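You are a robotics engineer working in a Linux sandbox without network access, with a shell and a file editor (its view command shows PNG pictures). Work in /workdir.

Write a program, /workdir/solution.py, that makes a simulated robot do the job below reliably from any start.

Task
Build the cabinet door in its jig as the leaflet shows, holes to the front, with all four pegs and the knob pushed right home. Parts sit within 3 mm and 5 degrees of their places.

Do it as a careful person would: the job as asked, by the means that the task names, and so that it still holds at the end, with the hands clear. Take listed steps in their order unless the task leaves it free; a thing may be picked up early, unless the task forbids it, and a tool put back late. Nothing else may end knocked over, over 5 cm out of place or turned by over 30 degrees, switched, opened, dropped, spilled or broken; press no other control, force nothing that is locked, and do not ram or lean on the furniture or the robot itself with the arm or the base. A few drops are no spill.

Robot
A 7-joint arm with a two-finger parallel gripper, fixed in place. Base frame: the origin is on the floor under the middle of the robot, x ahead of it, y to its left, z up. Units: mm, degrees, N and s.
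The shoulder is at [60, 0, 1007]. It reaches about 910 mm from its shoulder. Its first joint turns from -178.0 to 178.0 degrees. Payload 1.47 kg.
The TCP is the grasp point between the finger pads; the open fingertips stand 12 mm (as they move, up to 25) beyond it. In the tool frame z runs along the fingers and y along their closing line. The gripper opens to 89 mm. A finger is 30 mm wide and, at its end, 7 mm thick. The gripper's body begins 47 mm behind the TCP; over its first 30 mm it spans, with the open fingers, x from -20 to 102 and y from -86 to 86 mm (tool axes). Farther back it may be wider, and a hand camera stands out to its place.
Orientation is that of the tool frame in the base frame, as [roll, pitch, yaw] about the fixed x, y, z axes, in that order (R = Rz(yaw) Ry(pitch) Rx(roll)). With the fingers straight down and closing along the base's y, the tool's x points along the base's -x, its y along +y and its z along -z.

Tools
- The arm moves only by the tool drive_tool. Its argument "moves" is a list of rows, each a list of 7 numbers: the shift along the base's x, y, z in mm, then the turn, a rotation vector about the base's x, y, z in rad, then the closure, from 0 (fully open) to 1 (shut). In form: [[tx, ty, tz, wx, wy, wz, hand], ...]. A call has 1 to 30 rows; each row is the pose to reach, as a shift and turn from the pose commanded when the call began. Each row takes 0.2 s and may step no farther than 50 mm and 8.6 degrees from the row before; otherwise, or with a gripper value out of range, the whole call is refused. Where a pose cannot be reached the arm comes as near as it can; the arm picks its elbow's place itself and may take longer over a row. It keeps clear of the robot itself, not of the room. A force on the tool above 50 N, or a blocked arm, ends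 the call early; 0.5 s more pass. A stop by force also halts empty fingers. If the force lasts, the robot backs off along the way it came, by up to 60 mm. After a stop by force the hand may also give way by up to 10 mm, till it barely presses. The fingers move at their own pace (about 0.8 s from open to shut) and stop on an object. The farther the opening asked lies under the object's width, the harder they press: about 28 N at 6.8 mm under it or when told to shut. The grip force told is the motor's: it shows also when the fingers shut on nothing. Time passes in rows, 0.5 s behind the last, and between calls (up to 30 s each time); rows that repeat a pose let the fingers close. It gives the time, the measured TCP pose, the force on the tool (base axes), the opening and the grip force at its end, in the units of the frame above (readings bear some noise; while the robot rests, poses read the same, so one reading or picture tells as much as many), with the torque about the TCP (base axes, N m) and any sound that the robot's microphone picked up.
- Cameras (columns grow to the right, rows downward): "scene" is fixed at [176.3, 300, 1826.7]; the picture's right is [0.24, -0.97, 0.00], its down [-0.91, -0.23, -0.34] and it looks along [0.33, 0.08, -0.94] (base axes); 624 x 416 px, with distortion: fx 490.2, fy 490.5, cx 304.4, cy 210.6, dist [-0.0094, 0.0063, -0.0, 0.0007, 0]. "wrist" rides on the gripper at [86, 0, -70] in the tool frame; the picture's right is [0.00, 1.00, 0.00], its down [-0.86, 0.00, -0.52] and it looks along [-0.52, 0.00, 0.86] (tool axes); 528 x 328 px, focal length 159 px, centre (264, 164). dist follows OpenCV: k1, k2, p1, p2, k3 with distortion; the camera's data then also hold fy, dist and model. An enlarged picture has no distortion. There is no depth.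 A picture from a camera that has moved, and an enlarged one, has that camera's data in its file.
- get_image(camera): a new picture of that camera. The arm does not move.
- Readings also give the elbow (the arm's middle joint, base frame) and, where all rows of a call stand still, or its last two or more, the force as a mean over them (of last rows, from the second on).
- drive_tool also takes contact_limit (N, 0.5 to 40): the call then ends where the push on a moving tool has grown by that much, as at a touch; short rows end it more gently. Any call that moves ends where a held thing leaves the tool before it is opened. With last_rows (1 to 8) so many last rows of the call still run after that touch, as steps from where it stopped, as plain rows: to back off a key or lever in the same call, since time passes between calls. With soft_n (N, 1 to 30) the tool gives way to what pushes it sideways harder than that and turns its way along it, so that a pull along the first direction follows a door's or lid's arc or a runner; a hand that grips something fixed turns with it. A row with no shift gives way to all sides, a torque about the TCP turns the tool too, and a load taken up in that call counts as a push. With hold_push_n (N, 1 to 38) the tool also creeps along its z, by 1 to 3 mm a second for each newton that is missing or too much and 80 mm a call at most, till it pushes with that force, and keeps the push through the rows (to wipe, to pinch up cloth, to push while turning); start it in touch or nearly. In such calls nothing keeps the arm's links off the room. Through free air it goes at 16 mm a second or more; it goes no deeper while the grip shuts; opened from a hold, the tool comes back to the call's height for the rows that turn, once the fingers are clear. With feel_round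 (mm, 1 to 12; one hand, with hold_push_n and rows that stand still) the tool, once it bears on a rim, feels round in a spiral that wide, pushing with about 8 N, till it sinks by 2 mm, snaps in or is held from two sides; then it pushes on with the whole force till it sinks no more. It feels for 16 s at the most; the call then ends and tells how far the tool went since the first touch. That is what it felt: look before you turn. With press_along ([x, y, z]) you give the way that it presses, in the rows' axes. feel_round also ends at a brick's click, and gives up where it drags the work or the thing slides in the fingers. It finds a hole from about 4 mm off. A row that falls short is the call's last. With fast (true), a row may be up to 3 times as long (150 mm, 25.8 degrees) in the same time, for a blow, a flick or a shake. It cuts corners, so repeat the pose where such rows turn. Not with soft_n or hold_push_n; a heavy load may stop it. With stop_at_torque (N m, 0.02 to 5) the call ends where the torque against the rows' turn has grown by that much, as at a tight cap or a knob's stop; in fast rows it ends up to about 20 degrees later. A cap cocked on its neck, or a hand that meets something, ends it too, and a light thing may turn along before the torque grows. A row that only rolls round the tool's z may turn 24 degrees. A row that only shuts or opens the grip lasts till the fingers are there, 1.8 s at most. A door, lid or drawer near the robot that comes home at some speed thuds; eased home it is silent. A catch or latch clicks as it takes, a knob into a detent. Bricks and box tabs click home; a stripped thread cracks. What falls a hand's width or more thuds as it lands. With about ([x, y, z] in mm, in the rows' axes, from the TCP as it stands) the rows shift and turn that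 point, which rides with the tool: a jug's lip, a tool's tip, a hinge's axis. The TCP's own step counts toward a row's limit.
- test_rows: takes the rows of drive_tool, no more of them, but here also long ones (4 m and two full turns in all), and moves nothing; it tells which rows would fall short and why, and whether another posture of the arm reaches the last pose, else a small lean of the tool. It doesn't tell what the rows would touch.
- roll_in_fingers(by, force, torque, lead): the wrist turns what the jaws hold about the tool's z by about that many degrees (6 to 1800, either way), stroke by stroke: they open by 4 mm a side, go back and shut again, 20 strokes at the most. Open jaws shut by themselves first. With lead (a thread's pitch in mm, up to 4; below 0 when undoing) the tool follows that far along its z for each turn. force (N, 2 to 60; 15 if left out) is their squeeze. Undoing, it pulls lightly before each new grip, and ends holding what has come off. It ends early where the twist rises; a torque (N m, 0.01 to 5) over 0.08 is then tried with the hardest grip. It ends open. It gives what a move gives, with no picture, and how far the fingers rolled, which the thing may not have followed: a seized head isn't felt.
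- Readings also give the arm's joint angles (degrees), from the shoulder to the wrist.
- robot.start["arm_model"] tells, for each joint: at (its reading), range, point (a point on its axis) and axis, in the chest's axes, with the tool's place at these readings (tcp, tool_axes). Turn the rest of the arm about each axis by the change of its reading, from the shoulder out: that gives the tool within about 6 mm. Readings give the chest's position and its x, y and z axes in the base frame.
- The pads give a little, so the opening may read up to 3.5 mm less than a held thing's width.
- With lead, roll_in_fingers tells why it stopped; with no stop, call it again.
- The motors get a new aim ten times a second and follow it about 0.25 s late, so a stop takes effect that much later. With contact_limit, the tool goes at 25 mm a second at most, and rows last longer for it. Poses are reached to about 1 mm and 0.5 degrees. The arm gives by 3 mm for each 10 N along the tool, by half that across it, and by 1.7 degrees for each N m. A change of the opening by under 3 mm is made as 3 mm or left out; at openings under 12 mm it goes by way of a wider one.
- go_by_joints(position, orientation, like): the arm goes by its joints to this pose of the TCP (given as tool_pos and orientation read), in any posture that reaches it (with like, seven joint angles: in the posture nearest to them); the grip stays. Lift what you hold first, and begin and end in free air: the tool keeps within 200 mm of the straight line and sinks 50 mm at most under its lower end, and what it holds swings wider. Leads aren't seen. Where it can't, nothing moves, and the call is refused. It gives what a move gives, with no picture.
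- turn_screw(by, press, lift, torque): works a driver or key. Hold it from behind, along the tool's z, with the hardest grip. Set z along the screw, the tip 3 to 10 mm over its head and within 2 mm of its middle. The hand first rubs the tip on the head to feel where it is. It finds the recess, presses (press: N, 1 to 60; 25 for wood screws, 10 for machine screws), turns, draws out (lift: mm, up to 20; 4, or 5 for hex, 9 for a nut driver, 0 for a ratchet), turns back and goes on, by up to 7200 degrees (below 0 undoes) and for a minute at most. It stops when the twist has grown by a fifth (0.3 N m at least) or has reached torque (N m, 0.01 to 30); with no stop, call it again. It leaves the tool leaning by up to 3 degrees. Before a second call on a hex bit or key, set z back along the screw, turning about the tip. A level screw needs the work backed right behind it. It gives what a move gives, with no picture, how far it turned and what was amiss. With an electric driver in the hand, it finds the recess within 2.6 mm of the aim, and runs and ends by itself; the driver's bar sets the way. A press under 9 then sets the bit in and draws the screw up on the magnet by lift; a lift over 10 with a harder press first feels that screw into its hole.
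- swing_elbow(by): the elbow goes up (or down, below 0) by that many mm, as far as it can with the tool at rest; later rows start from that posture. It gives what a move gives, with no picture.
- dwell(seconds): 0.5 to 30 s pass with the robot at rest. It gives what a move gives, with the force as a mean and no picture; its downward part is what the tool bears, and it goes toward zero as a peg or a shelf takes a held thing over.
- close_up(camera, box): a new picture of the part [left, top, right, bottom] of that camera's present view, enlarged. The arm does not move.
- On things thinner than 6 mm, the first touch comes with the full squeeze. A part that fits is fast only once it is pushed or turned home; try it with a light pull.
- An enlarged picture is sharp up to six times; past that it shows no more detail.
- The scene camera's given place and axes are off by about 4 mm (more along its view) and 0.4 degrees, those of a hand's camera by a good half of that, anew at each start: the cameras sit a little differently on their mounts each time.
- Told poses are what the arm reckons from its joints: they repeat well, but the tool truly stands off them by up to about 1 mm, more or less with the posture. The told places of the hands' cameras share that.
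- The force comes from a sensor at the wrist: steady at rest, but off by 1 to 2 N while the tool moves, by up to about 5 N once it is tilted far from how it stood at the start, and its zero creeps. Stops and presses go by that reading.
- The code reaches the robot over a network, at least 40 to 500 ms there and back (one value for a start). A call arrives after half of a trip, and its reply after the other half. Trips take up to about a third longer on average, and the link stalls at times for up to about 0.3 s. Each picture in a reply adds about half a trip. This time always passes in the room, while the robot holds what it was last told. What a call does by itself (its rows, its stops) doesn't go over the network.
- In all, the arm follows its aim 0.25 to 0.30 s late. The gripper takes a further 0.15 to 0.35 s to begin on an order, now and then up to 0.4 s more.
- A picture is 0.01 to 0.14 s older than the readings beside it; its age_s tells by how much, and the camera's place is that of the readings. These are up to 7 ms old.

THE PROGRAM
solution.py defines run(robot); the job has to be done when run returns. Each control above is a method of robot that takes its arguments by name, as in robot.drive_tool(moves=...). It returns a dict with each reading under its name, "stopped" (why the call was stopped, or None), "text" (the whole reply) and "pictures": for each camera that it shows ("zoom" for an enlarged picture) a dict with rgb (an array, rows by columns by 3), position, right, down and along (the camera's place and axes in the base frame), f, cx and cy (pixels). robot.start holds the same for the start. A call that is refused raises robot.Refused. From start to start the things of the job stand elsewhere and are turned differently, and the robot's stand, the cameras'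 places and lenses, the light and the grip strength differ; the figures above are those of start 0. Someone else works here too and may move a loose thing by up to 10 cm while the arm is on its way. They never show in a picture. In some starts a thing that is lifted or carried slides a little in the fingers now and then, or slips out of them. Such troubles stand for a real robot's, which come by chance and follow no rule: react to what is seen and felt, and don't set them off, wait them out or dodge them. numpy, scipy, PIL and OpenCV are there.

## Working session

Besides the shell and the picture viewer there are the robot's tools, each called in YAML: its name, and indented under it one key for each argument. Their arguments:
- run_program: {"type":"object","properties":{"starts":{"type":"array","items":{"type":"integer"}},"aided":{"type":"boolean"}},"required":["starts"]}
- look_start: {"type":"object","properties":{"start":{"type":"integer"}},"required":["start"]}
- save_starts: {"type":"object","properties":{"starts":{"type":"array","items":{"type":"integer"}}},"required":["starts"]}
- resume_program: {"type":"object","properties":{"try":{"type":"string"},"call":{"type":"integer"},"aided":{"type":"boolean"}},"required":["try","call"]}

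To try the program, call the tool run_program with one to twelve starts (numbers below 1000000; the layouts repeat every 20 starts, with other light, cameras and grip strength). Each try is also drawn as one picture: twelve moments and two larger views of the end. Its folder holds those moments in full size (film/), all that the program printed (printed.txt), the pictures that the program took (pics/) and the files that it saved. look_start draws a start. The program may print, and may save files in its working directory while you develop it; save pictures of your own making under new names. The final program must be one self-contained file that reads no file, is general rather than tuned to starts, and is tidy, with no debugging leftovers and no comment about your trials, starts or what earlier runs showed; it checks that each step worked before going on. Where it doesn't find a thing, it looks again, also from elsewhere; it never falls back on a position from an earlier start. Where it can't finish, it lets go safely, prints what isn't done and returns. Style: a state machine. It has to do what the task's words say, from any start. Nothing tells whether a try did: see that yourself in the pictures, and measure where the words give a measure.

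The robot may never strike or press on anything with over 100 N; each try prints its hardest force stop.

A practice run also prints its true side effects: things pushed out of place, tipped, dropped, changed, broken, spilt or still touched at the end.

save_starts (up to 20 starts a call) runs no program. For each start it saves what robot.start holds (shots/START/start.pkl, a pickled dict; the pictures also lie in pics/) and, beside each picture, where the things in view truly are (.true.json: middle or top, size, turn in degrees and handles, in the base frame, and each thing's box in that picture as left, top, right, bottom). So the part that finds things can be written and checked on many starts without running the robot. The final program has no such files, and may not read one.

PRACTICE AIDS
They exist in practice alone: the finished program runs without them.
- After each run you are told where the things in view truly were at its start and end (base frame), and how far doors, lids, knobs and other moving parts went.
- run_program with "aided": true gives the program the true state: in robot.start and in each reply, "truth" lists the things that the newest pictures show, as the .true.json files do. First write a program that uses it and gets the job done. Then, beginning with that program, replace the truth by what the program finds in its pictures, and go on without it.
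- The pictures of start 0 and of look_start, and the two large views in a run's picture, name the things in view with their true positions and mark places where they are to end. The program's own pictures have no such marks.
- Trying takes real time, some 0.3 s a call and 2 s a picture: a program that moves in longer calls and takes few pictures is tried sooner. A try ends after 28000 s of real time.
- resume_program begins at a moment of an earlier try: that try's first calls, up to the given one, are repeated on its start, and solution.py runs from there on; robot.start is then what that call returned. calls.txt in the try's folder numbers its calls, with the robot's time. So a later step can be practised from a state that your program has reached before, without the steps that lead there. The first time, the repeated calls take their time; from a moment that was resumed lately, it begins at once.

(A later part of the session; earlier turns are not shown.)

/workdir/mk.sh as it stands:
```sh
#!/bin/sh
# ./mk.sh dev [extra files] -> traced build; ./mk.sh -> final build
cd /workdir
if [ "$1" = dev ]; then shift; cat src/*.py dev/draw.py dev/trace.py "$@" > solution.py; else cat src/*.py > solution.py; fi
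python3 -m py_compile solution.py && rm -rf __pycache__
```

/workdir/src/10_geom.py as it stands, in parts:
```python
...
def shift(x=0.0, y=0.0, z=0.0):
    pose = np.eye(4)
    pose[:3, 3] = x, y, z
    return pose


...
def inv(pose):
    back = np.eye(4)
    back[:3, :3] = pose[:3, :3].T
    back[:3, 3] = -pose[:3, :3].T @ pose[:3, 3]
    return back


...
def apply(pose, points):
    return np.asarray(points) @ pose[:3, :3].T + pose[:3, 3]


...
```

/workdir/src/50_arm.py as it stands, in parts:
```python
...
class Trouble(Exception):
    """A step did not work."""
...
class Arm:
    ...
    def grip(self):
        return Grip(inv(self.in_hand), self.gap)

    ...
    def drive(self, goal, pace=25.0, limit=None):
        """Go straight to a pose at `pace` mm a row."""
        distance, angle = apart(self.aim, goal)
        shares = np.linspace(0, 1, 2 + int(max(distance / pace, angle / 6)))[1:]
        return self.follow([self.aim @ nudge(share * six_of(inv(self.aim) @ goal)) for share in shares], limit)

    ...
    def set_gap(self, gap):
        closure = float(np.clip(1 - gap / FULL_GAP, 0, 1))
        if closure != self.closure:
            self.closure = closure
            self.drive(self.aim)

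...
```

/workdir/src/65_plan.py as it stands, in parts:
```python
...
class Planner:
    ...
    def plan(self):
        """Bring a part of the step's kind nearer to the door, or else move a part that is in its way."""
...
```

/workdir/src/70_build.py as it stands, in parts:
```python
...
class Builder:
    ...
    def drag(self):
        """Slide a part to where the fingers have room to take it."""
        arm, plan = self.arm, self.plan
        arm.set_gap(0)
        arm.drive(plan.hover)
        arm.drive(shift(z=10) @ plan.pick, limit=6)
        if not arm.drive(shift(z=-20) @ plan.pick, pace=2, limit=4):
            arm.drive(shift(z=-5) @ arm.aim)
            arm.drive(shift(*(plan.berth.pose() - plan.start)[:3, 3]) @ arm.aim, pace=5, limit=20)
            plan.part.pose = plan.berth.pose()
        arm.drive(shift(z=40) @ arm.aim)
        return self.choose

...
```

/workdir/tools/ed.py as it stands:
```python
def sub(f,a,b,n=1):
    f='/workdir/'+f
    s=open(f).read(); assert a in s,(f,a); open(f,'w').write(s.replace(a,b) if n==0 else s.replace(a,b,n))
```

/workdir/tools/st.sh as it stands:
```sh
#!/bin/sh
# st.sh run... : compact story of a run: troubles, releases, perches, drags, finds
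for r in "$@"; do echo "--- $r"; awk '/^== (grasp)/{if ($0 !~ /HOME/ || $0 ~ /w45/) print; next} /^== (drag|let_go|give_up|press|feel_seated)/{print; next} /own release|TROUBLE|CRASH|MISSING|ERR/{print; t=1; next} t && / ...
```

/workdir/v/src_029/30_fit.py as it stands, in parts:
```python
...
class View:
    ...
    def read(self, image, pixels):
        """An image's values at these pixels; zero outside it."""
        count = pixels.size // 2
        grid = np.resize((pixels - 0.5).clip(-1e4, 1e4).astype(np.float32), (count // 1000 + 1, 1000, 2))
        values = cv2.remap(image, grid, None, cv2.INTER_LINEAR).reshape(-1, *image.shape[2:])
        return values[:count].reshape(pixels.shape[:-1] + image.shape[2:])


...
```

```bash
cd /workdir && cat src/10_geom.py src/20_solids.py src/32_spot.py
```

```text
import contextlib
import copy
import functools
import itertools
import time
from dataclasses import dataclass, replace

import cv2
import numpy as np
from scipy import linalg, ndimage
from scipy.spatial import ConvexHull
from scipy.spatial.transform import Rotation


# ---------------------------------------------------------------------------
# Poses: 4 x 4 matrices, in mm; angles in degrees
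# ---------------------------------------------------------------------------

X, Y, Z = np.eye(3)


def shift(x=0.0, y=0.0, z=0.0):
    pose = np.eye(4)
    pose[:3, 3] = x, y, z
    return pose


def turn(axis, degrees):
    return nudge([0, 0, 0, *(np.asarray(axis) * degrees)])


def nudge(six):
    """The pose of a shift (first three) and a rotation vector (last three)."""
    pose = shift(*six[:3])
    pose[:3, :3] = cv2.Rodrigues(np.radians(np.array(six[3:], float)))[0]
    return pose


def six_of(pose):
    return np.r_[pose[:3, 3], Rotation.from_matrix(pose[:3, :3]).as_rotvec(degrees=True)]


def inv(pose):
    back = np.eye(4)
    back[:3, :3] = pose[:3, :3].T
    back[:3, 3] = -pose[:3, :3].T @ pose[:3, 3]
    return back


def turned_like(pose):
    return shift(*-pose[:3, 3]) @ pose


def apply(pose, points):
    return np.asarray(points) @ pose[:3, :3].T + pose[:3, 3]


def frame(x, y, z, origin):
    pose = shift(*origin)
    pose[:3, :3] = Rotation.from_matrix(np.column_stack([x, y, z])).as_matrix()
    return pose


def unit(vector):
    return vector / np.maximum(np.linalg.norm(vector, axis=-1, keepdims=True), 1e-9)


def heading(vector):
    return np.degrees(np.arctan2(vector[1], vector[0]))


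def apart(a, b):
    """How far two poses are from each other, in mm and in degrees."""
    six = six_of(inv(a) @ b)
    return np.linalg.norm(six[:3]), np.linalg.norm(six[3:])


# ---------------------------------------------------------------------------
# Shapes: convex solids, and the edges that a camera sees of them
# ---------------------------------------------------------------------------

class Solid:
    """The convex hull of some corners."""

    def __init__(self, corners):
        hull = ConvexHull(corners)
        self.planes = np.unique(hull.equations.round(5), axis=0)
        edges, sides = [], []
        for face, others in enumerate(hull.neighbors):
            for k, other in enumerate(others):
                normals = hull.equations[[face, other], :3]
                if face < other and normals[0] @ normals[1] < 0.9999:
                    edges.append(hull.points[np.delete(hull.simplices[face], k)])
                    sides.append(normals)
        self.edges, self.sides = np.array(edges), np.array(sides)

    def distance(self, points):
        """About how far points lie outside; below zero inside."""
        return (points @ self.planes[:, :3].T + self.planes[:, 3]).max(axis=-1)

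    def entry(self, eye, points):
        """The share of the way from an eye to each point that lies before the solid; 1 if it is not in the way."""
        at_eye = self.planes[:, :3] @ eye + self.planes[:, 3] + 0.08
        at_end = points @ self.planes[:, :3].T + self.planes[:, 3] + 0.08
        crossing = at_eye / (at_eye - at_end + 1e-12)
        enter = np.where(at_eye > 0, np.where(at_end > 0, 2.0, crossing), 0.0).max(axis=1)
        leave = np.where((at_eye <= 0) & (at_end > 0), crossing, 1.0).min(axis=1)
        return np.where((enter > 0) & (enter < leave), enter, 1.0)


def box_corners(x, y, z):
    return np.array(list(itertools.product(x, y, z)), float)


def box(x, y, z):
    return Solid(box_corners(x, y, z))


def span(size, middle=0.0):
    return np.array([middle - size / 2, middle + size / 2])


def bevelled(x, y, z, inset, rise):
    """A box that is bevelled round its face at z[1]."""
    narrower = np.array([inset, -inset])
    brim = z[1] - np.sign(z[1] - z[0]) * rise
    return Solid(np.vstack([box_corners(x, y, [z[0], brim]),
                            box_corners(x + narrower, y + narrower, [z[1]])]))


def loop(points):
    return np.stack([points, np.roll(points, -1, axis=0)], axis=1)


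def rectangle(x, y, z):
    return loop(box_corners(x, y, z)[[0, 1, 3, 2]])


def ring(radius, y, count=24):
    angles = np.arange(count) * 2 * np.pi / count
    return np.column_stack([radius * np.cos(angles), np.full(count, y), radius * np.sin(angles)])


def spread_along(edges, counts):
    """So many points on each edge, and the edge's direction at each."""
    edge = np.repeat(np.arange(len(edges)), counts)
    share = (np.arange(len(edge)) - (np.cumsum(counts) - counts)[edge] + 0.5) / counts[edge]
    runs = edges[edge, 1] - edges[edge, 0]
    return edges[edge, 0] + share[:, None] * runs, unit(runs)


class Shape:
    """Solids, lines on their faces such as the rims of holes, and pockets in which other things may sit."""

    def __init__(self, solids, lines=(), wood=None, pockets=()):
        self.solids, self.lines, self.wood, self.pockets = solids, lines, wood, pockets
        self.edges = np.concatenate([solid.edges for solid in solids] + list(lines))
        self.sides = np.concatenate([solid.sides for solid in solids] + [0 * line for line in lines])
        self.crease = np.sum(self.sides[:, 0] * self.sides[:, 1], axis=1) < 0.94
        self.lengths = np.linalg.norm(self.edges[:, 1] - self.edges[:, 0], axis=1)
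        self.corners = np.unique(self.edges.reshape(-1, 3), axis=0)
        self.low, self.high = self.corners.min(axis=0), self.corners.max(axis=0)
        self.radius = np.linalg.norm(self.corners, axis=1).max()
        self.levers = np.radians(np.linalg.norm((self.high - self.low) * (1 - np.eye(3)), axis=1) / 2)  # mm a degree
        counts = (self.lengths / max(4, self.radius / 50)).astype(int)
        self.skin = np.vstack([self.corners, spread_along(self.edges, counts)[0],
                               *(solid.edges.mean(axis=(0, 1)) for solid in solids if not pockets)])

    def marks(self, spacing, eye):
        """Points on the edges that face an eye, and the edges' directions there."""
        facing = np.einsum('esk,ek->es', self.sides, eye - self.edges[:, 0]) >= 0
        shown = np.where(self.crease, facing.any(axis=1), facing[:, 0] != facing[:, 1])
        edges = self.edges[shown]
        lengths = np.linalg.norm(np.cross(edges[:, 1] - edges[:, 0], unit(edges.mean(axis=1) - eye)), axis=1)
        return spread_along(edges, np.maximum(1, np.round((lengths / spacing) ** 0.8)).astype(int))

    def distance(self, points, enough):
        """About how far the nearest of some points lies outside, up to `enough`."""
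        near = points[np.all((points > self.low - enough) & (points < self.high + enough), axis=1)]
        if not len(near):
            return enough
        distances = np.min([solid.distance(near) for solid in self.solids], axis=0)
        for pocket in self.pockets:
            distances = np.maximum(distances, -pocket.distance(near).clip(0))
        return min(enough, distances.min())


class Thing:
    """A shape at a pose."""

    def __init__(self, shape, pose):
        self.shape, self.pose = shape, pose

    @property
    def place(self):
        return self.pose[:3, 3]

    @property
    def corners(self):
        return apply(self.pose, self.shape.corners)

    def entry(self, eye, points):
        back = inv(self.pose)
        eye, points = apply(back, eye), apply(back, points)
        near = np.linalg.norm(np.cross(unit(points - eye), eye), axis=1) < self.shape.radius + 5
        shares = np.ones(len(points))
        if near.any():
            shares[near] = np.min([solid.entry(eye, points[near]) for solid in self.shape.solids], axis=0)
        return shares

    def clearance(self, others, enough):
        """About how far the nearest of other things is, up to `enough`; below zero if they overlap."""
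        for other in others:
            distance = np.linalg.norm(other.place - self.place)
            if enough > -3 and distance < self.shape.radius + other.shape.radius + enough:
                relative = inv(self.pose) @ other.pose
                enough = self.shape.distance(apply(relative, other.shape.skin), enough)
                enough = other.shape.distance(apply(inv(relative), self.shape.skin), enough)
        return enough


def joined(things, pose):
    """Several things as one, with its origin at a pose."""
    members = [(inv(pose) @ thing.pose, thing.shape) for thing in things]
    solids = [Solid(apply(at, solid.edges.reshape(-1, 3))) for at, shape in members for solid in shape.solids]
    return Thing(Shape(solids, [apply(at, line) for at, shape in members for line in shape.lines]), pose)


# ---------------------------------------------------------------------------
# Searching: where a shape lies, by a swarm of guesses that climb to what the views show
# ---------------------------------------------------------------------------

BEARINGS = 12
LEEWAYS = (4, 2, 1)     # pixels by which an edge may be missed, from the first guesses to the last
CHANCE = np.random.default_rng(0)


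def patch(pose, x, y):
    """A level area on which things may lie."""
    return Thing(Shape([box(x, y, [-300, 0])]), pose)


def resting(shape, pose):
    """The pose raised or lowered till the shape lies on the plane z = 0."""
    return shift(z=-apply(pose, shape.corners)[:, 2].min()) @ pose


def nudges(shifts, turns):
    poses = np.tile(np.eye(4), (len(turns), 1, 1))
    poses[:, :3, 3], poses[:, :3, :3] = shifts, Rotation.from_rotvec(turns, degrees=True).as_matrix()
    return poses


@functools.lru_cache(maxsize=36)
def edge_maps(view, leeway):
    """For each of some bearings: how clear, in percent, an edge of that bearing runs within `leeway` pixels."""
    slopes = np.stack(np.gradient(view.image, axis=(1, 0)), axis=-1)
    xx, xy, yy = (cv2.GaussianBlur(np.sum(slopes[..., a] * slopes[..., b], axis=2), (0, 0), 0.8)
                  for a, b in ((0, 0), (0, 1), (1, 1)))
    contrast = np.sqrt(np.hypot(xx - yy, 2 * xy)) / view.grain
    clear = np.clip(np.log(contrast / 2.5 + 1e-6) / 1.5, 0, 1) * (contrast >= 1.1 * cv2.blur(contrast, (5, 5)))
    twice = np.arctan2(-2 * xy, yy - xx)
    disc = cv2.getStructuringElement(cv2.MORPH_ELLIPSE, (2 * leeway + 1,) * 2)
    maps = [clear * np.cos(twice - 2 * np.pi * k / BEARINGS).clip(0) ** 4 for k in range(BEARINGS)]
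    return np.uint8([100 * cv2.GaussianBlur(cv2.dilate(one, disc), (0, 0), 0.9 * leeway) + 0.5 for one in maps])


class Evidence:
    """A view, made ready to be asked about many points at once."""

    def __init__(self, view, wood, things):
        self.view, self.likeness = view, view.likeness(wood)
        cells = np.stack(np.meshgrid(*(np.arange(1.5, size + 2, 3) for size in view.size)), axis=-1)
        rays = np.dstack([(cells - view.centre) / view.focal, np.ones(cells.shape[:2])]).reshape(-1, 3)
        ends = apply(view.pose, 2000 * rays)
        depths = 2000 * np.min([thing.entry(view.pose[:3, 3], ends) for thing in [*things, view.hand]], axis=0)
        depths = np.kron(depths.reshape(cells.shape[:2]), np.ones((3, 3)))
        self.depths = np.pad(depths[3:view.size[1] - 3, 3:view.size[0] - 3], 3) * (1 - view.veil)

    def locate(self, points):
        """The cells of points (x, y, z first, in the camera's axes), and whether no known thing hides them."""
        depths = np.maximum(points[2], 1)
        cells = tuple((points[k] / depths * self.view.focal[k] + self.view.centre[k])
                      .clip(0, self.view.size[k] - 1).astype(int) for k in (1, 0))
        return cells, depths < self.depths[cells]


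class Swarm:
    """Looks for a shape in some views, among known things."""

    def __init__(self, views, shape, things):
        self.views, self.shape, self.things = views, shape, things
        self.evidence = [Evidence(view, shape.wood, things) for view in views]
        odds = np.cumsum(shape.lengths ** 0.6 * np.minimum(1, 8 * shape.lengths / shape.radius) * shape.crease)
        edge = np.searchsorted(odds, np.linspace(0.005, 0.995, 80) * odds[-1])
        self.marks, self.ways = spread_along(shape.edges, np.bincount(edge, minlength=len(odds)))
        self.sides = shape.sides[edge]
        inner = (self.marks - 2.5 * unit(self.sides.sum(axis=1)))[self.sides.any(axis=(1, 2))]
        self.inner = np.vstack([inner[::2], inner[1::6] / 2])

    def colour(self, poses, points):
        """For each pose: how well the points suit the wood, and the share of them that is in sight."""
        like = seen = 0
        for evidence in self.evidence:
            cells, shown = evidence.locate(self._local(evidence, poses, points, 1))
            like, seen = like + evidence.likeness[cells] * shown, seen + shown
        unseen = 0.02 * len(points) * (len(self.views) - 0.9)
        return np.array([(like.sum(axis=1) / (seen.sum(axis=1) + unseen)) ** 2, np.mean(seen > 0, axis=1)])

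    def outline(self, poses, leeway):
        """For each pose: the share of the shape's edges that are found."""
        found = seen = 0
        for evidence in self.evidence:
            eyes = np.einsum('nij,ni->nj', poses[:, :3, :3], evidence.view.pose[:3, 3] - poses[:, :3, 3])
            facing = [eyes @ side.T >= np.sum(side * self.marks, axis=1) for side in self.sides.transpose(1, 0, 2)]
            points, ways = (self._local(evidence, poses, *some) for some in ((self.marks, 1), (self.ways, 0)))
            cells, shown = evidence.locate(points * (1 - 3 / np.maximum(points[2], 5)))
            shown &= facing[0] | facing[1]
            runs = ways[:2] * points[2] - points[:2] * ways[2]
            bearings = np.round(np.arctan2(runs[1], runs[0]) * BEARINGS / np.pi).astype(int) % BEARINGS
            found += np.sum(edge_maps(evidence.view, leeway)[(bearings, *cells)] * shown, axis=1, dtype=float)
            seen += shown.sum(axis=1)
        return found / 100 / (seen + 3 * len(self.evidence))

    @staticmethod
    def _local(evidence, poses, points, weight):
        relative = np.float32(inv(evidence.view.pose) @ poses)[:, :3].transpose(1, 0, 2)
        return relative @ np.float32(np.column_stack([points, np.full(len(points), weight)]).T)

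    def rate(self, poses, leeway):
        return self.colour(poses, self.inner).prod(axis=0) * (0.05 * leeway + self.outline(poses, leeway))

    def scatter(self, rests, area, height=0.0):
        """Guesses on an area in these rests; with a height, also guesses above it and in any attitude."""
        count = 30000
        rests = np.array([resting(self.shape, rest) for rest in rests])
        which = CHANCE.integers(len(rests), size=10 * count)
        places = CHANCE.uniform(area.shape.low, area.shape.high, (len(which), 3))
        places[:, 2] = rests[which, 2, 3] + CHANCE.exponential(height, len(which)) * (CHANCE.random(len(which)) < 0.7)
        places = apply(area.pose, places)
        odds = np.concatenate([self.colour(nudges(some, 0 * some), np.zeros((1, 3)))[0] ** 3 + 1e-9
                               for some in np.array_split(places, 10)])
        chosen = CHANCE.choice(len(places), count, p=odds / odds.sum())
        tumbles = CHANCE.normal(size=(count, 3)) * CHANCE.choice([0, 20, 90], (count, 1)) * bool(height)
        yaws = nudges(-rests[which[chosen], :3, 3], np.outer(CHANCE.uniform(0, 360, count), Z))
        return nudges(places[chosen], tumbles) @ yaws @ rests[which[chosen]]

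    def _distinct(self, poses, scores, count, distance):
        """The best poses that put the shape's corners so far apart."""
        moments = np.einsum('nij,j,nkj->nik', poses[:, :3, :3], self.shape.high - self.shape.low, poses[:, :3, :3])
        middle = (self.shape.corners.mean(axis=0) + self.inner.mean(axis=0)) / 2
        traits = np.hstack([poses[:, :3, 3] + poses[:, :3, :3] @ middle, moments.reshape(-1, 9) / 3])
        kept, order = [], np.argsort(-scores)
        while len(order) and len(kept) < count:
            kept.append(order[0])
            order = order[np.linalg.norm(traits[order] - traits[order[0]], axis=1) > distance]
        return poses[kept]

    def climb(self, poses, free, normal=Z):
        """The best poses near these guesses, the best first; unless `free`, they move only in a plane."""
        odds = np.concatenate([self.colour(some, self.inner).prod(axis=0) for some in np.array_split(poses, 10)])
        poses = poses[np.argsort(-odds)[:3000]]
        scores = self.rate(poses, LEEWAYS[0])
        for leeway, count in zip(LEEWAYS, (80, 36, 16)):
            stride = leeway * np.sqrt(self.shape.radius) / 7
            poses = self._distinct(poses, scores, count, 3 + 1.5 * stride)
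            for _ in range(14):
                steps = stride * CHANCE.normal(size=(len(poses), 12, 6)) * CHANCE.random((len(poses), 12, 6)) ** 2
                steps[:, 0] = 0
                steps[..., 3:] /= self.shape.levers
                steps = np.einsum('nij,nksj->nksi', poses[:, :3, :3], steps.reshape(len(poses), 12, 2, 3))
                bound = steps[:, 8 * free:]
                bound[:] = bound * [[1], [0]] - bound @ np.outer(normal, normal)
                brood = np.repeat(poses, 12, axis=0)
                moves = nudges(*steps.reshape(-1, 2, 3).transpose(1, 0, 2))
                brood[:, :3, :3], brood[:, :3, 3] = moves[:, :3, :3] @ brood[:, :3, :3], (brood + moves)[:, :3, 3]
                scores = self.rate(brood, leeway).reshape(-1, 12)
                poses, scores = brood[12 * np.arange(len(poses)) + scores.argmax(axis=1)], scores.max(axis=1)
        return list(self._distinct(poses, scores, 10, 5))

    def examine(self, pose, level, play=2.5):
        """Measure the shape near a pose, at which it may be known to lie level; return (rating, thing)."""
        thing = Thing(self.shape, pose)
        unsure = doubt(2, 2 / self.shape.levers)
        if level:
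            unsure = doubt([play, play, 0.7], np.array([50, 50, 200]) / self.shape.radius, inv(turned_like(pose)))
        support = measure(self.views, [thing], self.things, {thing: unsure}, 5).support
        overlap = thing.clearance(self.things, 0)
        sunk = min(Thing(self.shape, shift(z=-drop) @ thing.pose).clearance(self.things, 0) for drop in (6, 12))
        borne = overlap > -3 and sunk < overlap - 0.5
        return borne * support * self.colour(thing.pose[None], self.inner)[0, 0], thing
```

```bash
cd /workdir && cp -r src v/src_030 && python3 - <<'E'
exec(open('tools/ed.py').read())
sub('src/70_build.py',"""        arm.set_gap(0)
        if not -3.8 < arm.gap - plan.grip.width < 2.5:
            raise Trouble(f'the fingers did not close on the {self.step.name} as they should')
        arm.held, arm.in_hand = plan.part, inv(arm.aim) @ plan.start
""","""        arm.set_gap(0)
        arm.in_hand = inv(arm.aim) @ plan.start
        if plan.grip.skew:      # the part tips straight as it leaves what it lay on
            sinking = apply(plan.start @ inv(plan.grip.tip) - plan.start, plan.part.shape.corners)[:, 2].max()
            arm.drive(shift(z=sinking + 10) @ arm.aim, limit=15)
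        if not -3.8 < arm.gap - plan.grip.width < 2.5:
            raise Trouble(f'the fingers did not close on the {self.step.name} as they should')
        arm.held = plan.part
""")
E
echo "PANEL_DROPS = 1" > /tmp/one.py; ./mk.sh dev /tmp/one.py dev/fpanel.py; export OMP_NUM_THREADS=1; (python3 tools/fallen.py 0 1 2 3 4 5 6 > /tmp/a.txt 2>&1 &  python3 tools/fallen.py 7 8 10 11 12 13 > /tmp/b.txt 2>&1; wait); cat /tmp/a.txt /tmp/b.txt | cut -c1-330
```

```text
0 0 42s OK y-121 PAN c47 g44 42/168>0/0 PERCH SKEW-35@[32. 63.] s0,0 | PAN c4 g16 8/0^>8/0^ s0,0
1 1 14s OK y-50 DRAG [ -0. -40.   0.] tool [-0.  0. -1.] | PAN c74 g44 21/90>0/-180 PERCH SKEW-48@[32. 63.] s0,0 | PAN c0 g16 0/180>0/-180 s0,0
2 1 3s OK y-50 PAN c27 g26 59/165^>25/0v PERCH SKEW-20@[-0. 63.] s4,0 | PAN c0 g16 0/180>0/-180 s0,0
3 2 3s OK y-132 PAN c98 g44 17/91>0/-180 PERCH SKEW48@[32. 77.] s0,0 | PAN c0 g16 0/180>0/-180 s0,0
4 3 4s OK y-137 PAN c84 g44 16/96>0/0 PERCH SKEW-48@[ 0. 72.] s0,0 | PAN c0 g16 0/0>0/0 s0,0
5 3 4s OK y-104 PAN c57 g20 47/175v>25/-180^ PERCH SKEW-35@[36. 71.] s0,0 | PAN c0 g16 0/180>0/-180 s0,0
OOR [ -9.31  74.72   7.08  31.77  32.49 120.03  44.97]
release: a pose is out of reach
RECOVER at right panel [318.94 -45.01 101.81]
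6 5 7s FAIL y-69 DRAG [-18. -18.   0.] tool [ 0. -0. -1.] | PAN c74 g44 37/165v>60/180v PERCH SKEW48@[49. 30.] s4,8
7 7 3s OK y-85 PAN c47 g34 57/167^>25/0^ PERCH SKEW-35@[32. 63.] s1,0 | PAN c0 g16 0/0>0/0 s0,0
8 10 2s OK y-75 PAN c84 g20 47/29^>0/0 PERCH SKEW48@[ 0. 72.] s5,0 | PAN c0 g16 0/0>0/0 s0,0
10 12 26s OK y-89 PAN c27 g44 67/157^>25/0v PERCH SKEW-20@[32. 63.] s4,0 | PAN c10 g16 24/0v>24/0v s0,0
approach: there is no way to grip the right panel
RECOVER at right panel [  39.57 -120.05  309.4 ]
11 18 12s FAIL y0 
12 7 5s OK y-129 PAN c57 g26 48/178^>25/180v PERCH SKEW35@[ 4. 71.] s1,0 | PAN c0 g16 0/0>0/0 s0,0
13 3 3s OK y-129 PAN c57 g44 28/90>0/0 PERCH SKEW-35@[32. 72.] s1,0 | PAN c0 g16 0/0>0/0 s0,0
```

```bash
cd /workdir && export OMP_NUM_THREADS=1; cat tools/smoke.py | head -30; timeout 500 python3 tools/smoke.py 028_start148 2>&1 | tail -5; ./mk.sh dev /tmp/one.py dev/fpanel.py; df -h /workdir | tail -1; du -sh runs
```

```text
# run the built solution.py against the first calls of a recorded run
import os,sys,tempfile
exec(open('/workdir/tools/data.py').read())
r=Replay(sys.argv[1] if len(sys.argv)>1 else sorted(glob.glob('/workdir/runs/*/rec1.pkl'))[-1].split('/')[-2]); r.calls=r.calls[:70]
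os.chdir(tempfile.mkdtemp()); g={}; exec(compile(open('/workdir/solution.py').read(),'solution.py','exec'),g)
try: g['run'](r)
except (EndOfRecord,AssertionError) as e: print('smoke ok up to call',r.k,repr(e))
smoke ok up to call 70 EndOfRecord()
/dev/vda        252G  9.6G   72G  12% /
6.4G	runs
```

run_program:
  starts: [220,221,222,223,225,227,230,232,218]
  aided: true

```text
start 220: the program ran to its end; ended at 655 s after 283 calls; force stops 0; side effects: shk panel on the floor; picture: runs/031_start220/film.png
truly, at the start (base frame, mm): hinge stile middle [404.0, 416.0, 762.0], turned -43.0 degrees; knob stile middle [344.0, 390.0, 762.0], turned -48.0 degrees; end rail middle [212.0, 559.0, 829.0], turned -45.0 degrees; middle rail middle [269.0, 615.0, 829.0], turned -45.0 degrees; end rail middle [325.0, 672.0, 829.0], turned 135.0 degrees; door panel middle [636.0, 269.0, 808.0], turned -45.0 degrees; door panel middle [686.0, 318.0, 808.0], turned -45.0 degrees; square peg middle [527.0, 244.0, 766.0], turned -45.0 degrees; square peg middle [550.0, 215.0, 766.0], turned -43.0 degrees; square peg middle [583.0, 187.0, 766.0], turned -45.0 degrees; square peg middle [607.0, 159.0, 766.0], turned -42.0 degrees; wooden knob middle [649.0, 122.0, 772.0], turned -45.0 degrees
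truly, at the end (base frame, mm): hinge stile middle [484.0, 485.0, 802.0], turned -45.0 degrees; knob stile middle [344.0, 390.0, 762.0], turned -48.0 degrees; end rail middle [394.0, 576.0, 880.0], turned -46.0 degrees; middle rail middle [484.0, 486.0, 880.0], turned -45.0 degrees; end rail middle [575.0, 395.0, 880.0], turned 134.0 degrees; door panel middle [-376.0, 410.0, 3.0], turned -51.0 degrees; door panel middle [439.0, 530.0, 879.0], turned 135.0 degrees; square peg middle [527.0, 244.0, 766.0], turned -45.0 degrees; square peg middle [550.0, 215.0, 766.0], turned -43.0 degrees; square peg middle [583.0, 187.0, 766.0], turned -45.0 degrees; square peg middle [607.0, 159.0, 766.0], turned -42.0 degrees; wooden knob middle [649.0, 122.0, 772.0], turned -45.0 degrees
carry: own release
Not done: right panel, knob stile, lower left peg, lower right peg, upper left peg, upper right peg, knob

start 221: the program ran to its end; ended at 766 s after 351 calls; force stops 0; side effects: none; picture: runs/031_start221/film.png
truly, at the start (base frame, mm): hinge stile middle [439.0, 244.0, 762.0], turned -46.0 degrees; knob stile middle [407.0, 179.0, 762.0], turned -46.0 degrees; end rail middle [247.0, 382.0, 829.0], turned -45.0 degrees; middle rail middle [304.0, 438.0, 829.0], turned -45.0 degrees; end rail middle [361.0, 495.0, 829.0], turned 135.0 degrees; door panel middle [672.0, 92.0, 808.0], turned -45.0 degrees; door panel middle [721.0, 142.0, 808.0], turned -45.0 degrees; square peg middle [561.0, 69.0, 766.0], turned -40.0 degrees; square peg middle [590.0, 39.0, 766.0], turned -45.0 degrees; square peg middle [619.0, 11.0, 766.0], turned -45.0 degrees; square peg middle [647.0, -18.0, 766.0], turned -45.0 degrees; wooden knob middle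 [739.0, -82.0, 760.0], turned -42.0 degrees
truly, at the end (base frame, mm): hinge stile middle [520.0, 308.0, 802.0], turned -45.0 degrees; knob stile middle [405.0, 176.0, 762.0], turned -44.0 degrees; end rail middle [430.0, 399.0, 880.0], turned -45.0 degrees; middle rail middle [520.0, 309.0, 880.0], turned -45.0 degrees; end rail middle [610.0, 218.0, 880.0], turned 135.0 degrees; door panel middle [400.0, 282.0, 743.0], turned -44.0 degrees; door panel middle [475.0, 354.0, 879.0], turned -45.0 degrees; square peg middle [561.0, 69.0, 766.0], turned -40.0 degrees; square peg middle [590.0, 39.0, 766.0], turned -45.0 degrees; square peg middle [619.0, 11.0, 766.0], turned -45.0 degrees; square peg middle [647.0, -18.0, 766.0], turned -45.0 degrees; wooden knob middle [739.0, -82.0, 760.0], turned -42.0 degrees
carry: own release
grasp: the fingers did not close on the right panel as they should
approach: there is no way to grip the right panel
approach: there is no way to grip the right panel
approach: there is no way to grip the right panel
approach: there is no way to grip the right panel
approach: there is no way to grip the right panel
approach: there is no way to grip the right panel
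approach: there is no way to grip the right panel
approach: there is no way to grip the right panel
approach: there is no way to grip the right panel
Not done: right panel, knob stile, lower left peg, lower right peg, upper left peg, upper right peg, knob

start 222: the program ran to its end; ended at 1680 s after 398 calls; force stops 0; side effects: none; picture: runs/031_start222/film.png
truly, at the start (base frame, mm): hinge stile middle [379.0, 268.0, 762.0], turned -47.0 degrees; knob stile middle [296.0, 252.0, 762.0], turned -46.0 degrees; end rail middle [141.0, 417.0, 829.0], turned -45.0 degrees; middle rail middle [198.0, 474.0, 829.0], turned -45.0 degrees; end rail middle [254.0, 530.0, 829.0], turned 135.0 degrees; door panel middle [566.0, 127.0, 808.0], turned -45.0 degrees; door panel middle [615.0, 177.0, 808.0], turned -45.0 degrees; square peg middle [462.0, 100.0, 766.0], turned -52.0 degrees; square peg middle [489.0, 69.0, 766.0], turned -40.0 degrees; square peg middle [517.0, 37.0, 766.0], turned -40.0 degrees; square peg middle [541.0, 23.0, 766.0], turned -47.0 degrees; wooden knob middle [614.0, -63.0, 760.0], turned -64.0 degrees
truly, at the end (base frame, mm): hinge stile middle [414.0, 344.0, 802.0], turned -45.0 degrees; knob stile middle [296.0, 252.0, 762.0], turned -46.0 degrees; end rail middle [323.0, 434.0, 880.0], turned -45.0 degrees; middle rail middle [414.0, 344.0, 880.0], turned -45.0 degrees; end rail middle [504.0, 253.0, 880.0], turned 135.0 degrees; door panel middle [305.0, 348.0, 776.0], turned -47.0 degrees; door panel middle [368.0, 389.0, 879.0], turned -45.0 degrees; square peg middle [462.0, 100.0, 766.0], turned -52.0 degrees; square peg middle [489.0, 69.0, 766.0], turned -40.0 degrees; square peg middle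 [517.0, 37.0, 766.0], turned -40.0 degrees; square peg middle [541.0, 23.0, 766.0], turned -47.0 degrees; wooden knob middle [614.0, -63.0, 760.0], turned -64.0 degrees
carry: own release
grasp: the fingers did not close on the right panel as they should
approach: there is no way to grip the right panel
Not done: right panel, knob stile, lower left peg, lower right peg, upper left peg, upper right peg, knob

start 223: the program ran to its end; ended at 730 s after 327 calls; force stops 0; side effects: none; picture: runs/031_start223/film.png
truly, at the start (base frame, mm): hinge stile middle [433.0, 281.0, 762.0], turned -42.0 degrees; knob stile middle [371.0, 244.0, 762.0], turned -45.0 degrees; end rail middle [212.0, 417.0, 829.0], turned -45.0 degrees; middle rail middle [269.0, 474.0, 829.0], turned -45.0 degrees; end rail middle [325.0, 530.0, 829.0], turned 135.0 degrees; door panel middle [636.0, 127.0, 808.0], turned -45.0 degrees; door panel middle [686.0, 177.0, 808.0], turned -45.0 degrees; square peg middle [526.0, 104.0, 766.0], turned -39.0 degrees; square peg middle [566.0, 61.0, 766.0], turned -46.0 degrees; square peg middle [583.0, 46.0, 766.0], turned -45.0 degrees; square peg middle [612.0, 18.0, 766.0], turned -45.0 degrees; wooden knob middle [649.0, -20.0, 772.0], turned -45.0 degrees
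truly, at the end (base frame, mm): hinge stile middle [484.0, 343.0, 802.0], turned -45.0 degrees; knob stile middle [371.0, 244.0, 762.0], turned -45.0 degrees; end rail middle [394.0, 434.0, 880.0], turned -46.0 degrees; middle rail middle [484.0, 344.0, 880.0], turned -45.0 degrees; end rail middle [574.0, 252.0, 880.0], turned 135.0 degrees; door panel middle [439.0, 389.0, 879.0], turned -46.0 degrees; door panel middle [354.0, 422.0, 812.0], turned 131.0 degrees; square peg middle [526.0, 104.0, 766.0], turned -39.0 degrees; square peg middle [566.0, 61.0, 766.0], turned -46.0 degrees; square peg middle [583.0, 46.0, 766.0], turned -45.0 degrees; square peg middle [612.0, 18.0, 766.0], turned -45.0 degrees; wooden knob middle [649.0, -20.0, 772.0], turned -45.0 degrees
carry: own release
Not done: right panel, knob stile, lower left peg, lower right peg, upper left peg, upper right peg, knob

start 225: the program ran to its end; ended at 456 s after 242 calls; force stops 0; side effects: none; picture: runs/031_start225/film.png
truly, at the start (base frame, mm): hinge stile middle [355.0, 280.0, 762.0], turned -51.0 degrees; knob stile middle [304.0, 226.0, 762.0], turned -44.0 degrees; end rail middle [141.0, 417.0, 829.0], turned -45.0 degrees; middle rail middle [198.0, 474.0, 829.0], turned -45.0 degrees; end rail middle [254.0, 530.0, 829.0], turned 135.0 degrees; door panel middle [566.0, 127.0, 808.0], turned -45.0 degrees; door panel middle [615.0, 177.0, 808.0], turned -45.0 degrees; square peg middle [456.0, 103.0, 766.0], turned -45.0 degrees; square peg middle [489.0, 69.0, 766.0], turned -47.0 degrees; square peg middle [510.0, 46.0, 766.0], turned -46.0 degrees; square peg middle [549.0, 14.0, 766.0], turned -43.0 degrees; wooden knob middle [612.0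, -81.0, 751.0], turned 140.0 degrees
truly, at the end (base frame, mm): hinge stile middle [414.0, 343.0, 802.0], turned -45.0 degrees; knob stile middle [414.0, 344.0, 957.0], turned -45.0 degrees; end rail middle [324.0, 433.0, 880.0], turned -45.0 degrees; middle rail middle [414.0, 344.0, 880.0], turned -45.0 degrees; end rail middle [504.0, 253.0, 880.0], turned 135.0 degrees; door panel middle [369.0, 389.0, 879.0], turned -45.0 degrees; door panel middle [458.0, 299.0, 879.0], turned 135.0 degrees; square peg middle [456.0, 103.0, 766.0], turned -45.0 degrees; square peg middle [489.0, 69.0, 766.0], turned -47.0 degrees; square peg middle [510.0, 46.0, 766.0], turned -46.0 degrees; square peg middle [549.0, 14.0, 766.0], turned -43.0 degrees; wooden knob middle [612.0, -81.0, 751.0], turned 140.0 degrees
carry: own release

start 227: the program ran to its end; ended at 719 s after 370 calls; force stops 0; side effects: none; picture: runs/031_start227/film.png
truly, at the start (base frame, mm): hinge stile middle [414.0, 295.0, 762.0], turned -43.0 degrees; knob stile middle [356.0, 277.0, 762.0], turned -42.0 degrees; end rail middle [177.0, 453.0, 829.0], turned -45.0 degrees; middle rail middle [233.0, 509.0, 829.0], turned -45.0 degrees; end rail middle [290.0, 566.0, 829.0], turned 135.0 degrees; door panel middle [601.0, 163.0, 808.0], turned -45.0 degrees; door panel middle [650.0, 212.0, 808.0], turned -45.0 degrees; square peg middle [501.0, 129.0, 766.0], turned -41.0 degrees; square peg middle [521.0, 108.0, 766.0], turned -41.0 degrees; square peg middle [548.0, 81.0, 766.0], turned -45.0 degrees; square peg middle [576.0, 53.0, 766.0], turned -45.0 degrees; wooden knob middle [680.0, -44.0, 751.0], turned 29.0 degrees
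truly, at the end (base frame, mm): hinge stile middle [449.0, 379.0, 802.0], turned -45.0 degrees; knob stile middle [448.0, 380.0, 957.0], turned -45.0 degrees; end rail middle [358.0, 469.0, 880.0], turned -45.0 degrees; end rail middle [539.0, 289.0, 880.0], turned 135.0 degrees; door panel middle [494.0, 334.0, 879.0], turned 135.0 degrees; door panel middle [403.0, 424.0, 879.0], turned -45.0 degrees; square peg middle [501.0, 129.0, 766.0], turned -41.0 degrees; square peg middle [521.0, 108.0, 766.0], turned -41.0 degrees; square peg middle [548.0, 81.0, 766.0], turned -45.0 degrees; square peg middle [576.0, 53.0, 766.0], turned -45.0 degrees; wooden knob middle [680.0, -44.0, 751.0], turned 29.0 degrees
carry: own release
grasp: the fingers did not close on the right panel as they should
grasp: the fingers did not close on the right panel as they should
fit: the right panel is not seen in the fingers

start 230: the program ran to its end; ended at 459 s after 253 calls; force stops 0; side effects: none; picture: runs/031_start230/film.png
truly, at the start (base frame, mm): hinge stile middle [519.0, 43.0, 762.0], turned -90.0 degrees; knob stile middle [422.0, 65.0, 762.0], turned -92.0 degrees; end rail middle [445.0, 295.0, 829.0], turned -90.0 degrees; middle rail middle [525.0, 295.0, 829.0], turned -90.0 degrees; end rail middle [605.0, 295.0, 829.0], turned 90.0 degrees; door panel middle [540.0, -210.0, 808.0], turned -90.0 degrees; door panel middle [610.0, -210.0, 808.0], turned -90.0 degrees; square peg middle [444.0, -139.0, 766.0], turned -90.0 degrees; square peg middle [447.0, -175.0, 766.0], turned -94.0 degrees; square peg middle [444.0, -211.0, 766.0], turned -99.0 degrees; square peg middle [441.0, -281.0, 766.0], turned -91.0 degrees; wooden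 knob middle [439.0, -394.0, 751.0], turned 8.0 degrees
truly, at the end (base frame, mm): hinge stile middle [585.0, 50.0, 802.0], turned -90.0 degrees; knob stile middle [585.0, 49.0, 957.0], turned -90.0 degrees; end rail middle [586.0, 177.0, 880.0], turned -90.0 degrees; middle rail middle [586.0, 50.0, 880.0], turned -90.0 degrees; end rail middle [585.0, -78.0, 880.0], turned 90.0 degrees; door panel middle [586.0, 114.0, 879.0], turned -90.0 degrees; door panel middle [585.0, -13.0, 879.0], turned 90.0 degrees; square peg middle [444.0, -139.0, 766.0], turned -90.0 degrees; square peg middle [447.0, -175.0, 766.0], turned -94.0 degrees; square peg middle [444.0, -211.0, 766.0], turned -99.0 degrees; square peg middle [441.0, -281.0, 766.0], turned -91.0 degrees; wooden knob middle [439.0, -394.0, 751.0], turned 8.0 degrees
carry: own release

start 232: the program ran to its end; ended at 650 s after 333 calls; force stops 0; side effects: none; picture: runs/031_start232/film.png
truly, at the start (base frame, mm): hinge stile middle [531.0, 331.0, 762.0], turned -41.0 degrees; knob stile middle [463.0, 247.0, 762.0], turned -48.0 degrees; end rail middle [318.0, 453.0, 829.0], turned -45.0 degrees; middle rail middle [375.0, 509.0, 829.0], turned -45.0 degrees; end rail middle [431.0, 566.0, 829.0], turned 135.0 degrees; door panel middle [742.0, 163.0, 808.0], turned -45.0 degrees; door panel middle [792.0, 212.0, 808.0], turned -45.0 degrees; square peg middle [630.0, 138.0, 766.0], turned -48.0 degrees; square peg middle [661.0, 110.0, 766.0], turned -45.0 degrees; square peg middle [692.0, 77.0, 766.0], turned -51.0 degrees; square peg middle [720.0, 53.0, 766.0], turned -44.0 degrees; wooden knob middle [818.0, -41.0, 751.0], turned 37.0 degrees
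truly, at the end (base frame, mm): hinge stile middle [590.0, 379.0, 802.0], turned -45.0 degrees; knob stile middle [463.0, 247.0, 762.0], turned -48.0 degrees; end rail middle [500.0, 470.0, 880.0], turned -45.0 degrees; middle rail middle [590.0, 380.0, 880.0], turned -45.0 degrees; end rail middle [681.0, 288.0, 880.0], turned 135.0 degrees; door panel middle [545.0, 425.0, 879.0], turned -45.0 degrees; door panel middle [554.0, 267.0, 743.0], turned -44.0 degrees; square peg middle [630.0, 138.0, 766.0], turned -48.0 degrees; square peg middle [661.0, 110.0, 766.0], turned -45.0 degrees; square peg middle [692.0, 77.0, 766.0], turned -51.0 degrees; square peg middle [720.0, 53.0, 766.0], turned -44.0 degrees; wooden knob middle [818.0, -41.0, 751.0], turned 37.0 degrees
carry: own release
approach: there is no way to grip the right panel
approach: there is no way to grip the right panel
approach: there is no way to grip the right panel
approach: there is no way to grip the right panel
approach: there is no way to grip the right panel
approach: there is no way to grip the right panel
approach: there is no way to grip the right panel
approach: there is no way to grip the right panel
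approach: there is no way to grip the right panel
Not done: right panel, knob stile, lower left peg, lower right peg, upper left peg, upper right peg, knob

start 218: the program ran to its end; ended at 530 s after 283 calls; force stops 0; side effects: none; picture: runs/031_start218/film.png
truly, at the start (base frame, mm): hinge stile middle [369.0, 409.0, 762.0], turned -54.0 degrees; knob stile middle [342.0, 302.0, 762.0], turned -50.0 degrees; end rail middle [177.0, 523.0, 829.0], turned -45.0 degrees; middle rail middle [233.0, 580.0, 829.0], turned -45.0 degrees; end rail middle [290.0, 636.0, 829.0], turned 135.0 degrees; door panel middle [601.0, 233.0, 808.0], turned -45.0 degrees; door panel middle [650.0, 283.0, 808.0], turned -45.0 degrees; square peg middle [491.0, 209.0, 766.0], turned -45.0 degrees; square peg middle [524.0, 177.0, 766.0], turned -41.0 degrees; square peg middle [557.0, 139.0, 766.0], turned -48.0 degrees; square peg middle [576.0, 124.0, 766.0], turned -45.0 degrees; wooden knob middle [671.0, 35.0, 751.0], turned -91.0 degrees
truly, at the end (base frame, mm): hinge stile middle [450.0, 449.0, 802.0], turned -45.0 degrees; knob stile middle [450.0, 449.0, 957.0], turned -45.0 degrees; end rail middle [360.0, 539.0, 880.0], turned -45.0 degrees; middle rail middle [450.0, 449.0, 880.0], turned -44.0 degrees; end rail middle [540.0, 359.0, 880.0], turned 135.0 degrees; door panel middle [405.0, 494.0, 879.0], turned -45.0 degrees; door panel middle [495.0, 404.0, 879.0], turned 135.0 degrees; square peg middle [491.0, 209.0, 766.0], turned -45.0 degrees; square peg middle [524.0, 177.0, 766.0], turned -41.0 degrees; square peg middle [524.0, 99.0, 744.0], turned -53.0 degrees; square peg middle [557.0, 99.0, 744.0], turned -158.0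 degrees; wooden knob middle [671.0, 35.0, 751.0], turned -91.0 degrees
carry: own release
```

```bash
cd /workdir; sh tools/st.sh 031_start220 031_start221 031_start222 031_start223 | awk '!s[$0]++' | head -120
```

```text
--- 031_start220
== grasp right rail cpu 45 grip w45 c15 gap 61 [-0. 0.3 -0.95] HOME
** own release of left panel at [-65. -80. 391.] 35 38
 TRUE door panel [5.8 -55.6 334.] y-153 t78
 M020 stock 7  MISSING ['PANEL']
 TRUE door panel [260.4 25.1 69.] y0 t90
 M025 stock 6  MISSING ['PANEL']
 M026 stock 6  MISSING ['PANEL']
 found KNOB 0.34 [373. -140. 32. -90. -0. -0.] err [0.5 -0.5 0.4]
 M027 stock 6  MISSING ['PANEL']
 found KNOB 0.37 [373. -140. 33. -89. -2. 1.] err [0.6 -0.3 1.1]
 M028 stock 6  MISSING ['PANEL']
 found PEG 0.37 [200. -140. 26. 1. 180. 1.] err [0.1 -0.3 -0.1]
 found PEG 0.35 [237. -144. 26. 180. 3. 0.] err [-0.1 0.4 -0.2]
 M029 stock 6  MISSING ['PANEL']
 found KNOB 0.34 [373. -140. 33. -90. 1. -1.] err [0.4 -0.3 1.1]
== give_up right panel cpu 205 
== let_go right panel cpu 205 
--- 031_start221
** own release of left panel at [-64. -50. 333.] 11 14
 TRUE door panel [-70.3 -39.6 62.] y0 t81
 found PANEL 0.47 [-70. -40. 62. -9. -0. 0.] err [0.3 -0. 0.4]
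== grasp right panel cpu 75 grip w6 c47 gap 32 [0. 0.44 -0.9] perch
!! TROUBLE the fingers did not close on the right panel as they should
 TRUE door panel [-67.4 -48.1 62.] y0 t94
== let_go right panel cpu 75 
 found KNOB_STILE 0.63 [12. -174. 22. 0. -0. 1.] err [-0.3 -0.4 0.1]
 found PANEL 0.52 [-66. -103. 3. -0. -127. -126.] err [0.4 -0. 0.2]
!! TROUBLE there is no way to grip the right panel
== let_go right panel cpu 97 
 found PEG 0.39 [280. -140. 26. -0. -0. 1.] err [0.3 -1.3 0.4]
== let_go right panel cpu 115 
== let_go right panel cpu 125 
 found PEG 0.38 [280. -140. 26. 1. -0. 1.] err [0.6 -0.8 0.2]
 found PEG 0.36 [198. -140. 26. 1. -1. 5.] err [0.3 -0.8 -0.2]
== let_go right panel cpu 142 
== let_go right panel cpu 151 
 found PEG 0.36 [280. -140. 26. 0. 1. -178.] err [0.5 -0.7 0.]
== let_go right panel cpu 168 
== let_go right panel cpu 177 
 found PEG 0.34 [281. -140. 26. -0. 2. -178.] err [0.7 -0.9 0.1]
== let_go right panel cpu 194 
== give_up right panel cpu 202 
== let_go right panel cpu 202 
--- 031_start222
 TRUE door panel [-66.1 -39.6 56.] y-0 t62
 found PANEL 0.50 [-66. -39. 56. 152. -0. -0.] err [0.5 0.4 0.5]
 M023 sight 0.51 PANEL at [-63.9 0.1 142.8] d [-0. 0.1 2.8] [-0.1 0. -0.1] ERR [1.5 -0.6 3.8] host [0.4 0. 0.5 0. 0. -0.2] proud 2.7
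 M025 confirm True 55/ 61/ 51/ 45/ 0/ PANEL at [-63.8 -42.2 55.2] d [2.1 -0.7 -1.1] [-0. 0.3 -0.2] ERR [1.6 -1.9 -0.8]
== grasp right panel cpu 78 grip w6 c57 gap 32 [-0.71 0.31 -0.63] perch
 TRUE hinge stile [0.3 -0. 62.] y-0 t90
 TRUE door panel [-64.7 -0. 139.] y-0 t90
== let_go right panel cpu 78 
 found PANEL 0.46 [-80. -73. 36. -56. 2. -2.] err [0.2 0.4 0.4]
 M029 confirm True 45/ 0 52/ 0 45/ 0 45/ 0 45/ 0 PANEL at [-79.7 -71.7 38.9] d [1.4 1.8 2.5] [0.1 3. 2.] ERR [0.6 1.9 2.9]
== drag right panel cpu 271 
== drag right panel cpu 377 
 M032 confirm True 58/ 0 57/ 0 0/ 54/ 12 0/ PANEL at [-83.3 -74.8 36.3] d [-3.2 -1.2 -1.] [0.2 -0.3 -0.1] ERR [-3. -1.3 0.3]
== let_go right panel cpu 485 
 found PANEL 0.47 [-80. -73. 37. 124. -2. -2.] err [0.6 0.2 0.7]
 found KNOB 0.38 [429. -146. 21. 21. 115. 118.] err [0.6 -0. 1.1]
 found PEG 0.41 [247. -140. 26. 1. 0. 5.] err [0. 0.5 -0.3]
 found PEG 0.39 [290. -143. 26. -1. 0. 6.] err [0.3 0.9 0.1]
 found PEG 0.36 [207. -138. 26. 1. 0. -7.] err [0.5 0.2 -0.4]
== drag right panel cpu 620 
== drag right panel cpu 682 
== drag right panel cpu 787 
== drag right panel cpu 896 
== drag right panel cpu 1002 
== drag right panel cpu 1103 
== drag right panel cpu 1208 
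== drag right panel cpu 1316 
== drag right panel cpu 1432 
== drag right panel cpu 1547 
== drag right panel cpu 1620 
== drag right panel cpu 1694 
== drag right panel cpu 1816 
== give_up right panel cpu 1816 
== let_go right panel cpu 1816 
--- 031_start223
** own release of right panel at [70. -64. 358.] 10 13
 TRUE door panel [-147.8 -36.6 72.] y176 t67
 found KNOB 0.34 [373. -140. 32. -89. 1. -1.] err [-0.3 0.2 0.4]
 found PANEL 0.47 [-148. -37. 72. 2. -151. 33.] err [-0.3 -0.4 -0.2]
== drag right panel cpu 82 
== drag right panel cpu 95 
== drag right panel cpu 107 
 M027 confirm True 75/ PANEL at [-147.7 -35.8 74.7] d [0.3 0.2 0.4] [-0. 0. 0.] ERR [0. 0.8 2.7]
== drag right panel cpu 120 
 M028 confirm True 75/ PANEL at [-147.7 -35.7 75.] d [0.1 0. 0.3] [0. -0. -0.] ERR [0.1 0.8 3.]
== drag right panel cpu 132 
 M029 confirm True 75/ PANEL at [-147.2 -35.7 75.3] d [0.4 0.1 0.4] [-0. -0. 0.] ERR [0.5 0.9 3.3]
== drag right panel cpu 144 
 M030 confirm True 74/ PANEL at [-147.5 -35.5 75.7] d [-0.2 0.2 0.4] [0. -0. -0.] ERR [0.3 1.1 3.7]
== drag right panel cpu 155 
 M031 confirm True 71/ PANEL at [-147.5 -35.6 75.9] d [0. -0.1 0.2] [-0. -0. 0.] ERR [0.3 1. 3.9]
== drag right panel cpu 167 
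 M032 confirm True 73/ PANEL at [-147.3 -35.5 75.9] d [0.2 0.1 0.] [-0. 0. -0.] ERR [0.5 1.1 3.9]
== drag right panel cpu 179 
 M033 confirm True 75/ PANEL at [-147.2 -35.4 76.2] d [0.1 0.1 0.3] [0. -0. 0.1] ERR [0.6 1.1 4.2]
== drag right panel cpu 190 
 M034 confirm True 75/ PANEL at [-147.5 -35.2 76.3] d [-0.3 0.3 0.1] [0. -0. 0.] ERR [0.3 1.4 4.3]
== drag right panel cpu 201 
 M035 confirm True 71/ PANEL at [-147.3 -35.3 76.4] d [0.1 -0.1 0.1] [-0. -0. -0.1] ERR [0.5 1.2 4.4]
== drag right panel cpu 211 
 M036 confirm True 74/ PANEL at [-147.3 -35.3 76.5] d [0.1 -0. 0.1] [0. -0. 0.1] ERR [0.5 1.2 4.5]
== drag right panel cpu 223 
 M037 confirm True 73/ PANEL at [-147.3 -35.3 76.6] d [-0. 0.1 0.1] [0. 0. -0.] ERR [0.5 1.3 4.6]
== drag right panel cpu 233 
 M038 confirm True 74/ PANEL at [-147.3 -35.2 76.7] d [-0. 0.1 0.1] [0. -0. 0.] ERR [0.4 1.4 4.7]
== drag right panel cpu 244 
 M039 confirm True 75/ PANEL at [-147.2 -35. 76.6] d [0.1 0.1 -0.1] [-0. 0. -0.] ERR [0.6 1.5 4.6]
== drag right panel cpu 254 
 M040 confirm True 71/ PANEL at [-147.2 -35.2 76.7] d [-0. -0.2 0.] [0. -0. -0.] ERR [0.6 1.3 4.7]
== drag right panel cpu 264 
== give_up right panel cpu 264 
== let_go right panel cpu 264 
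```

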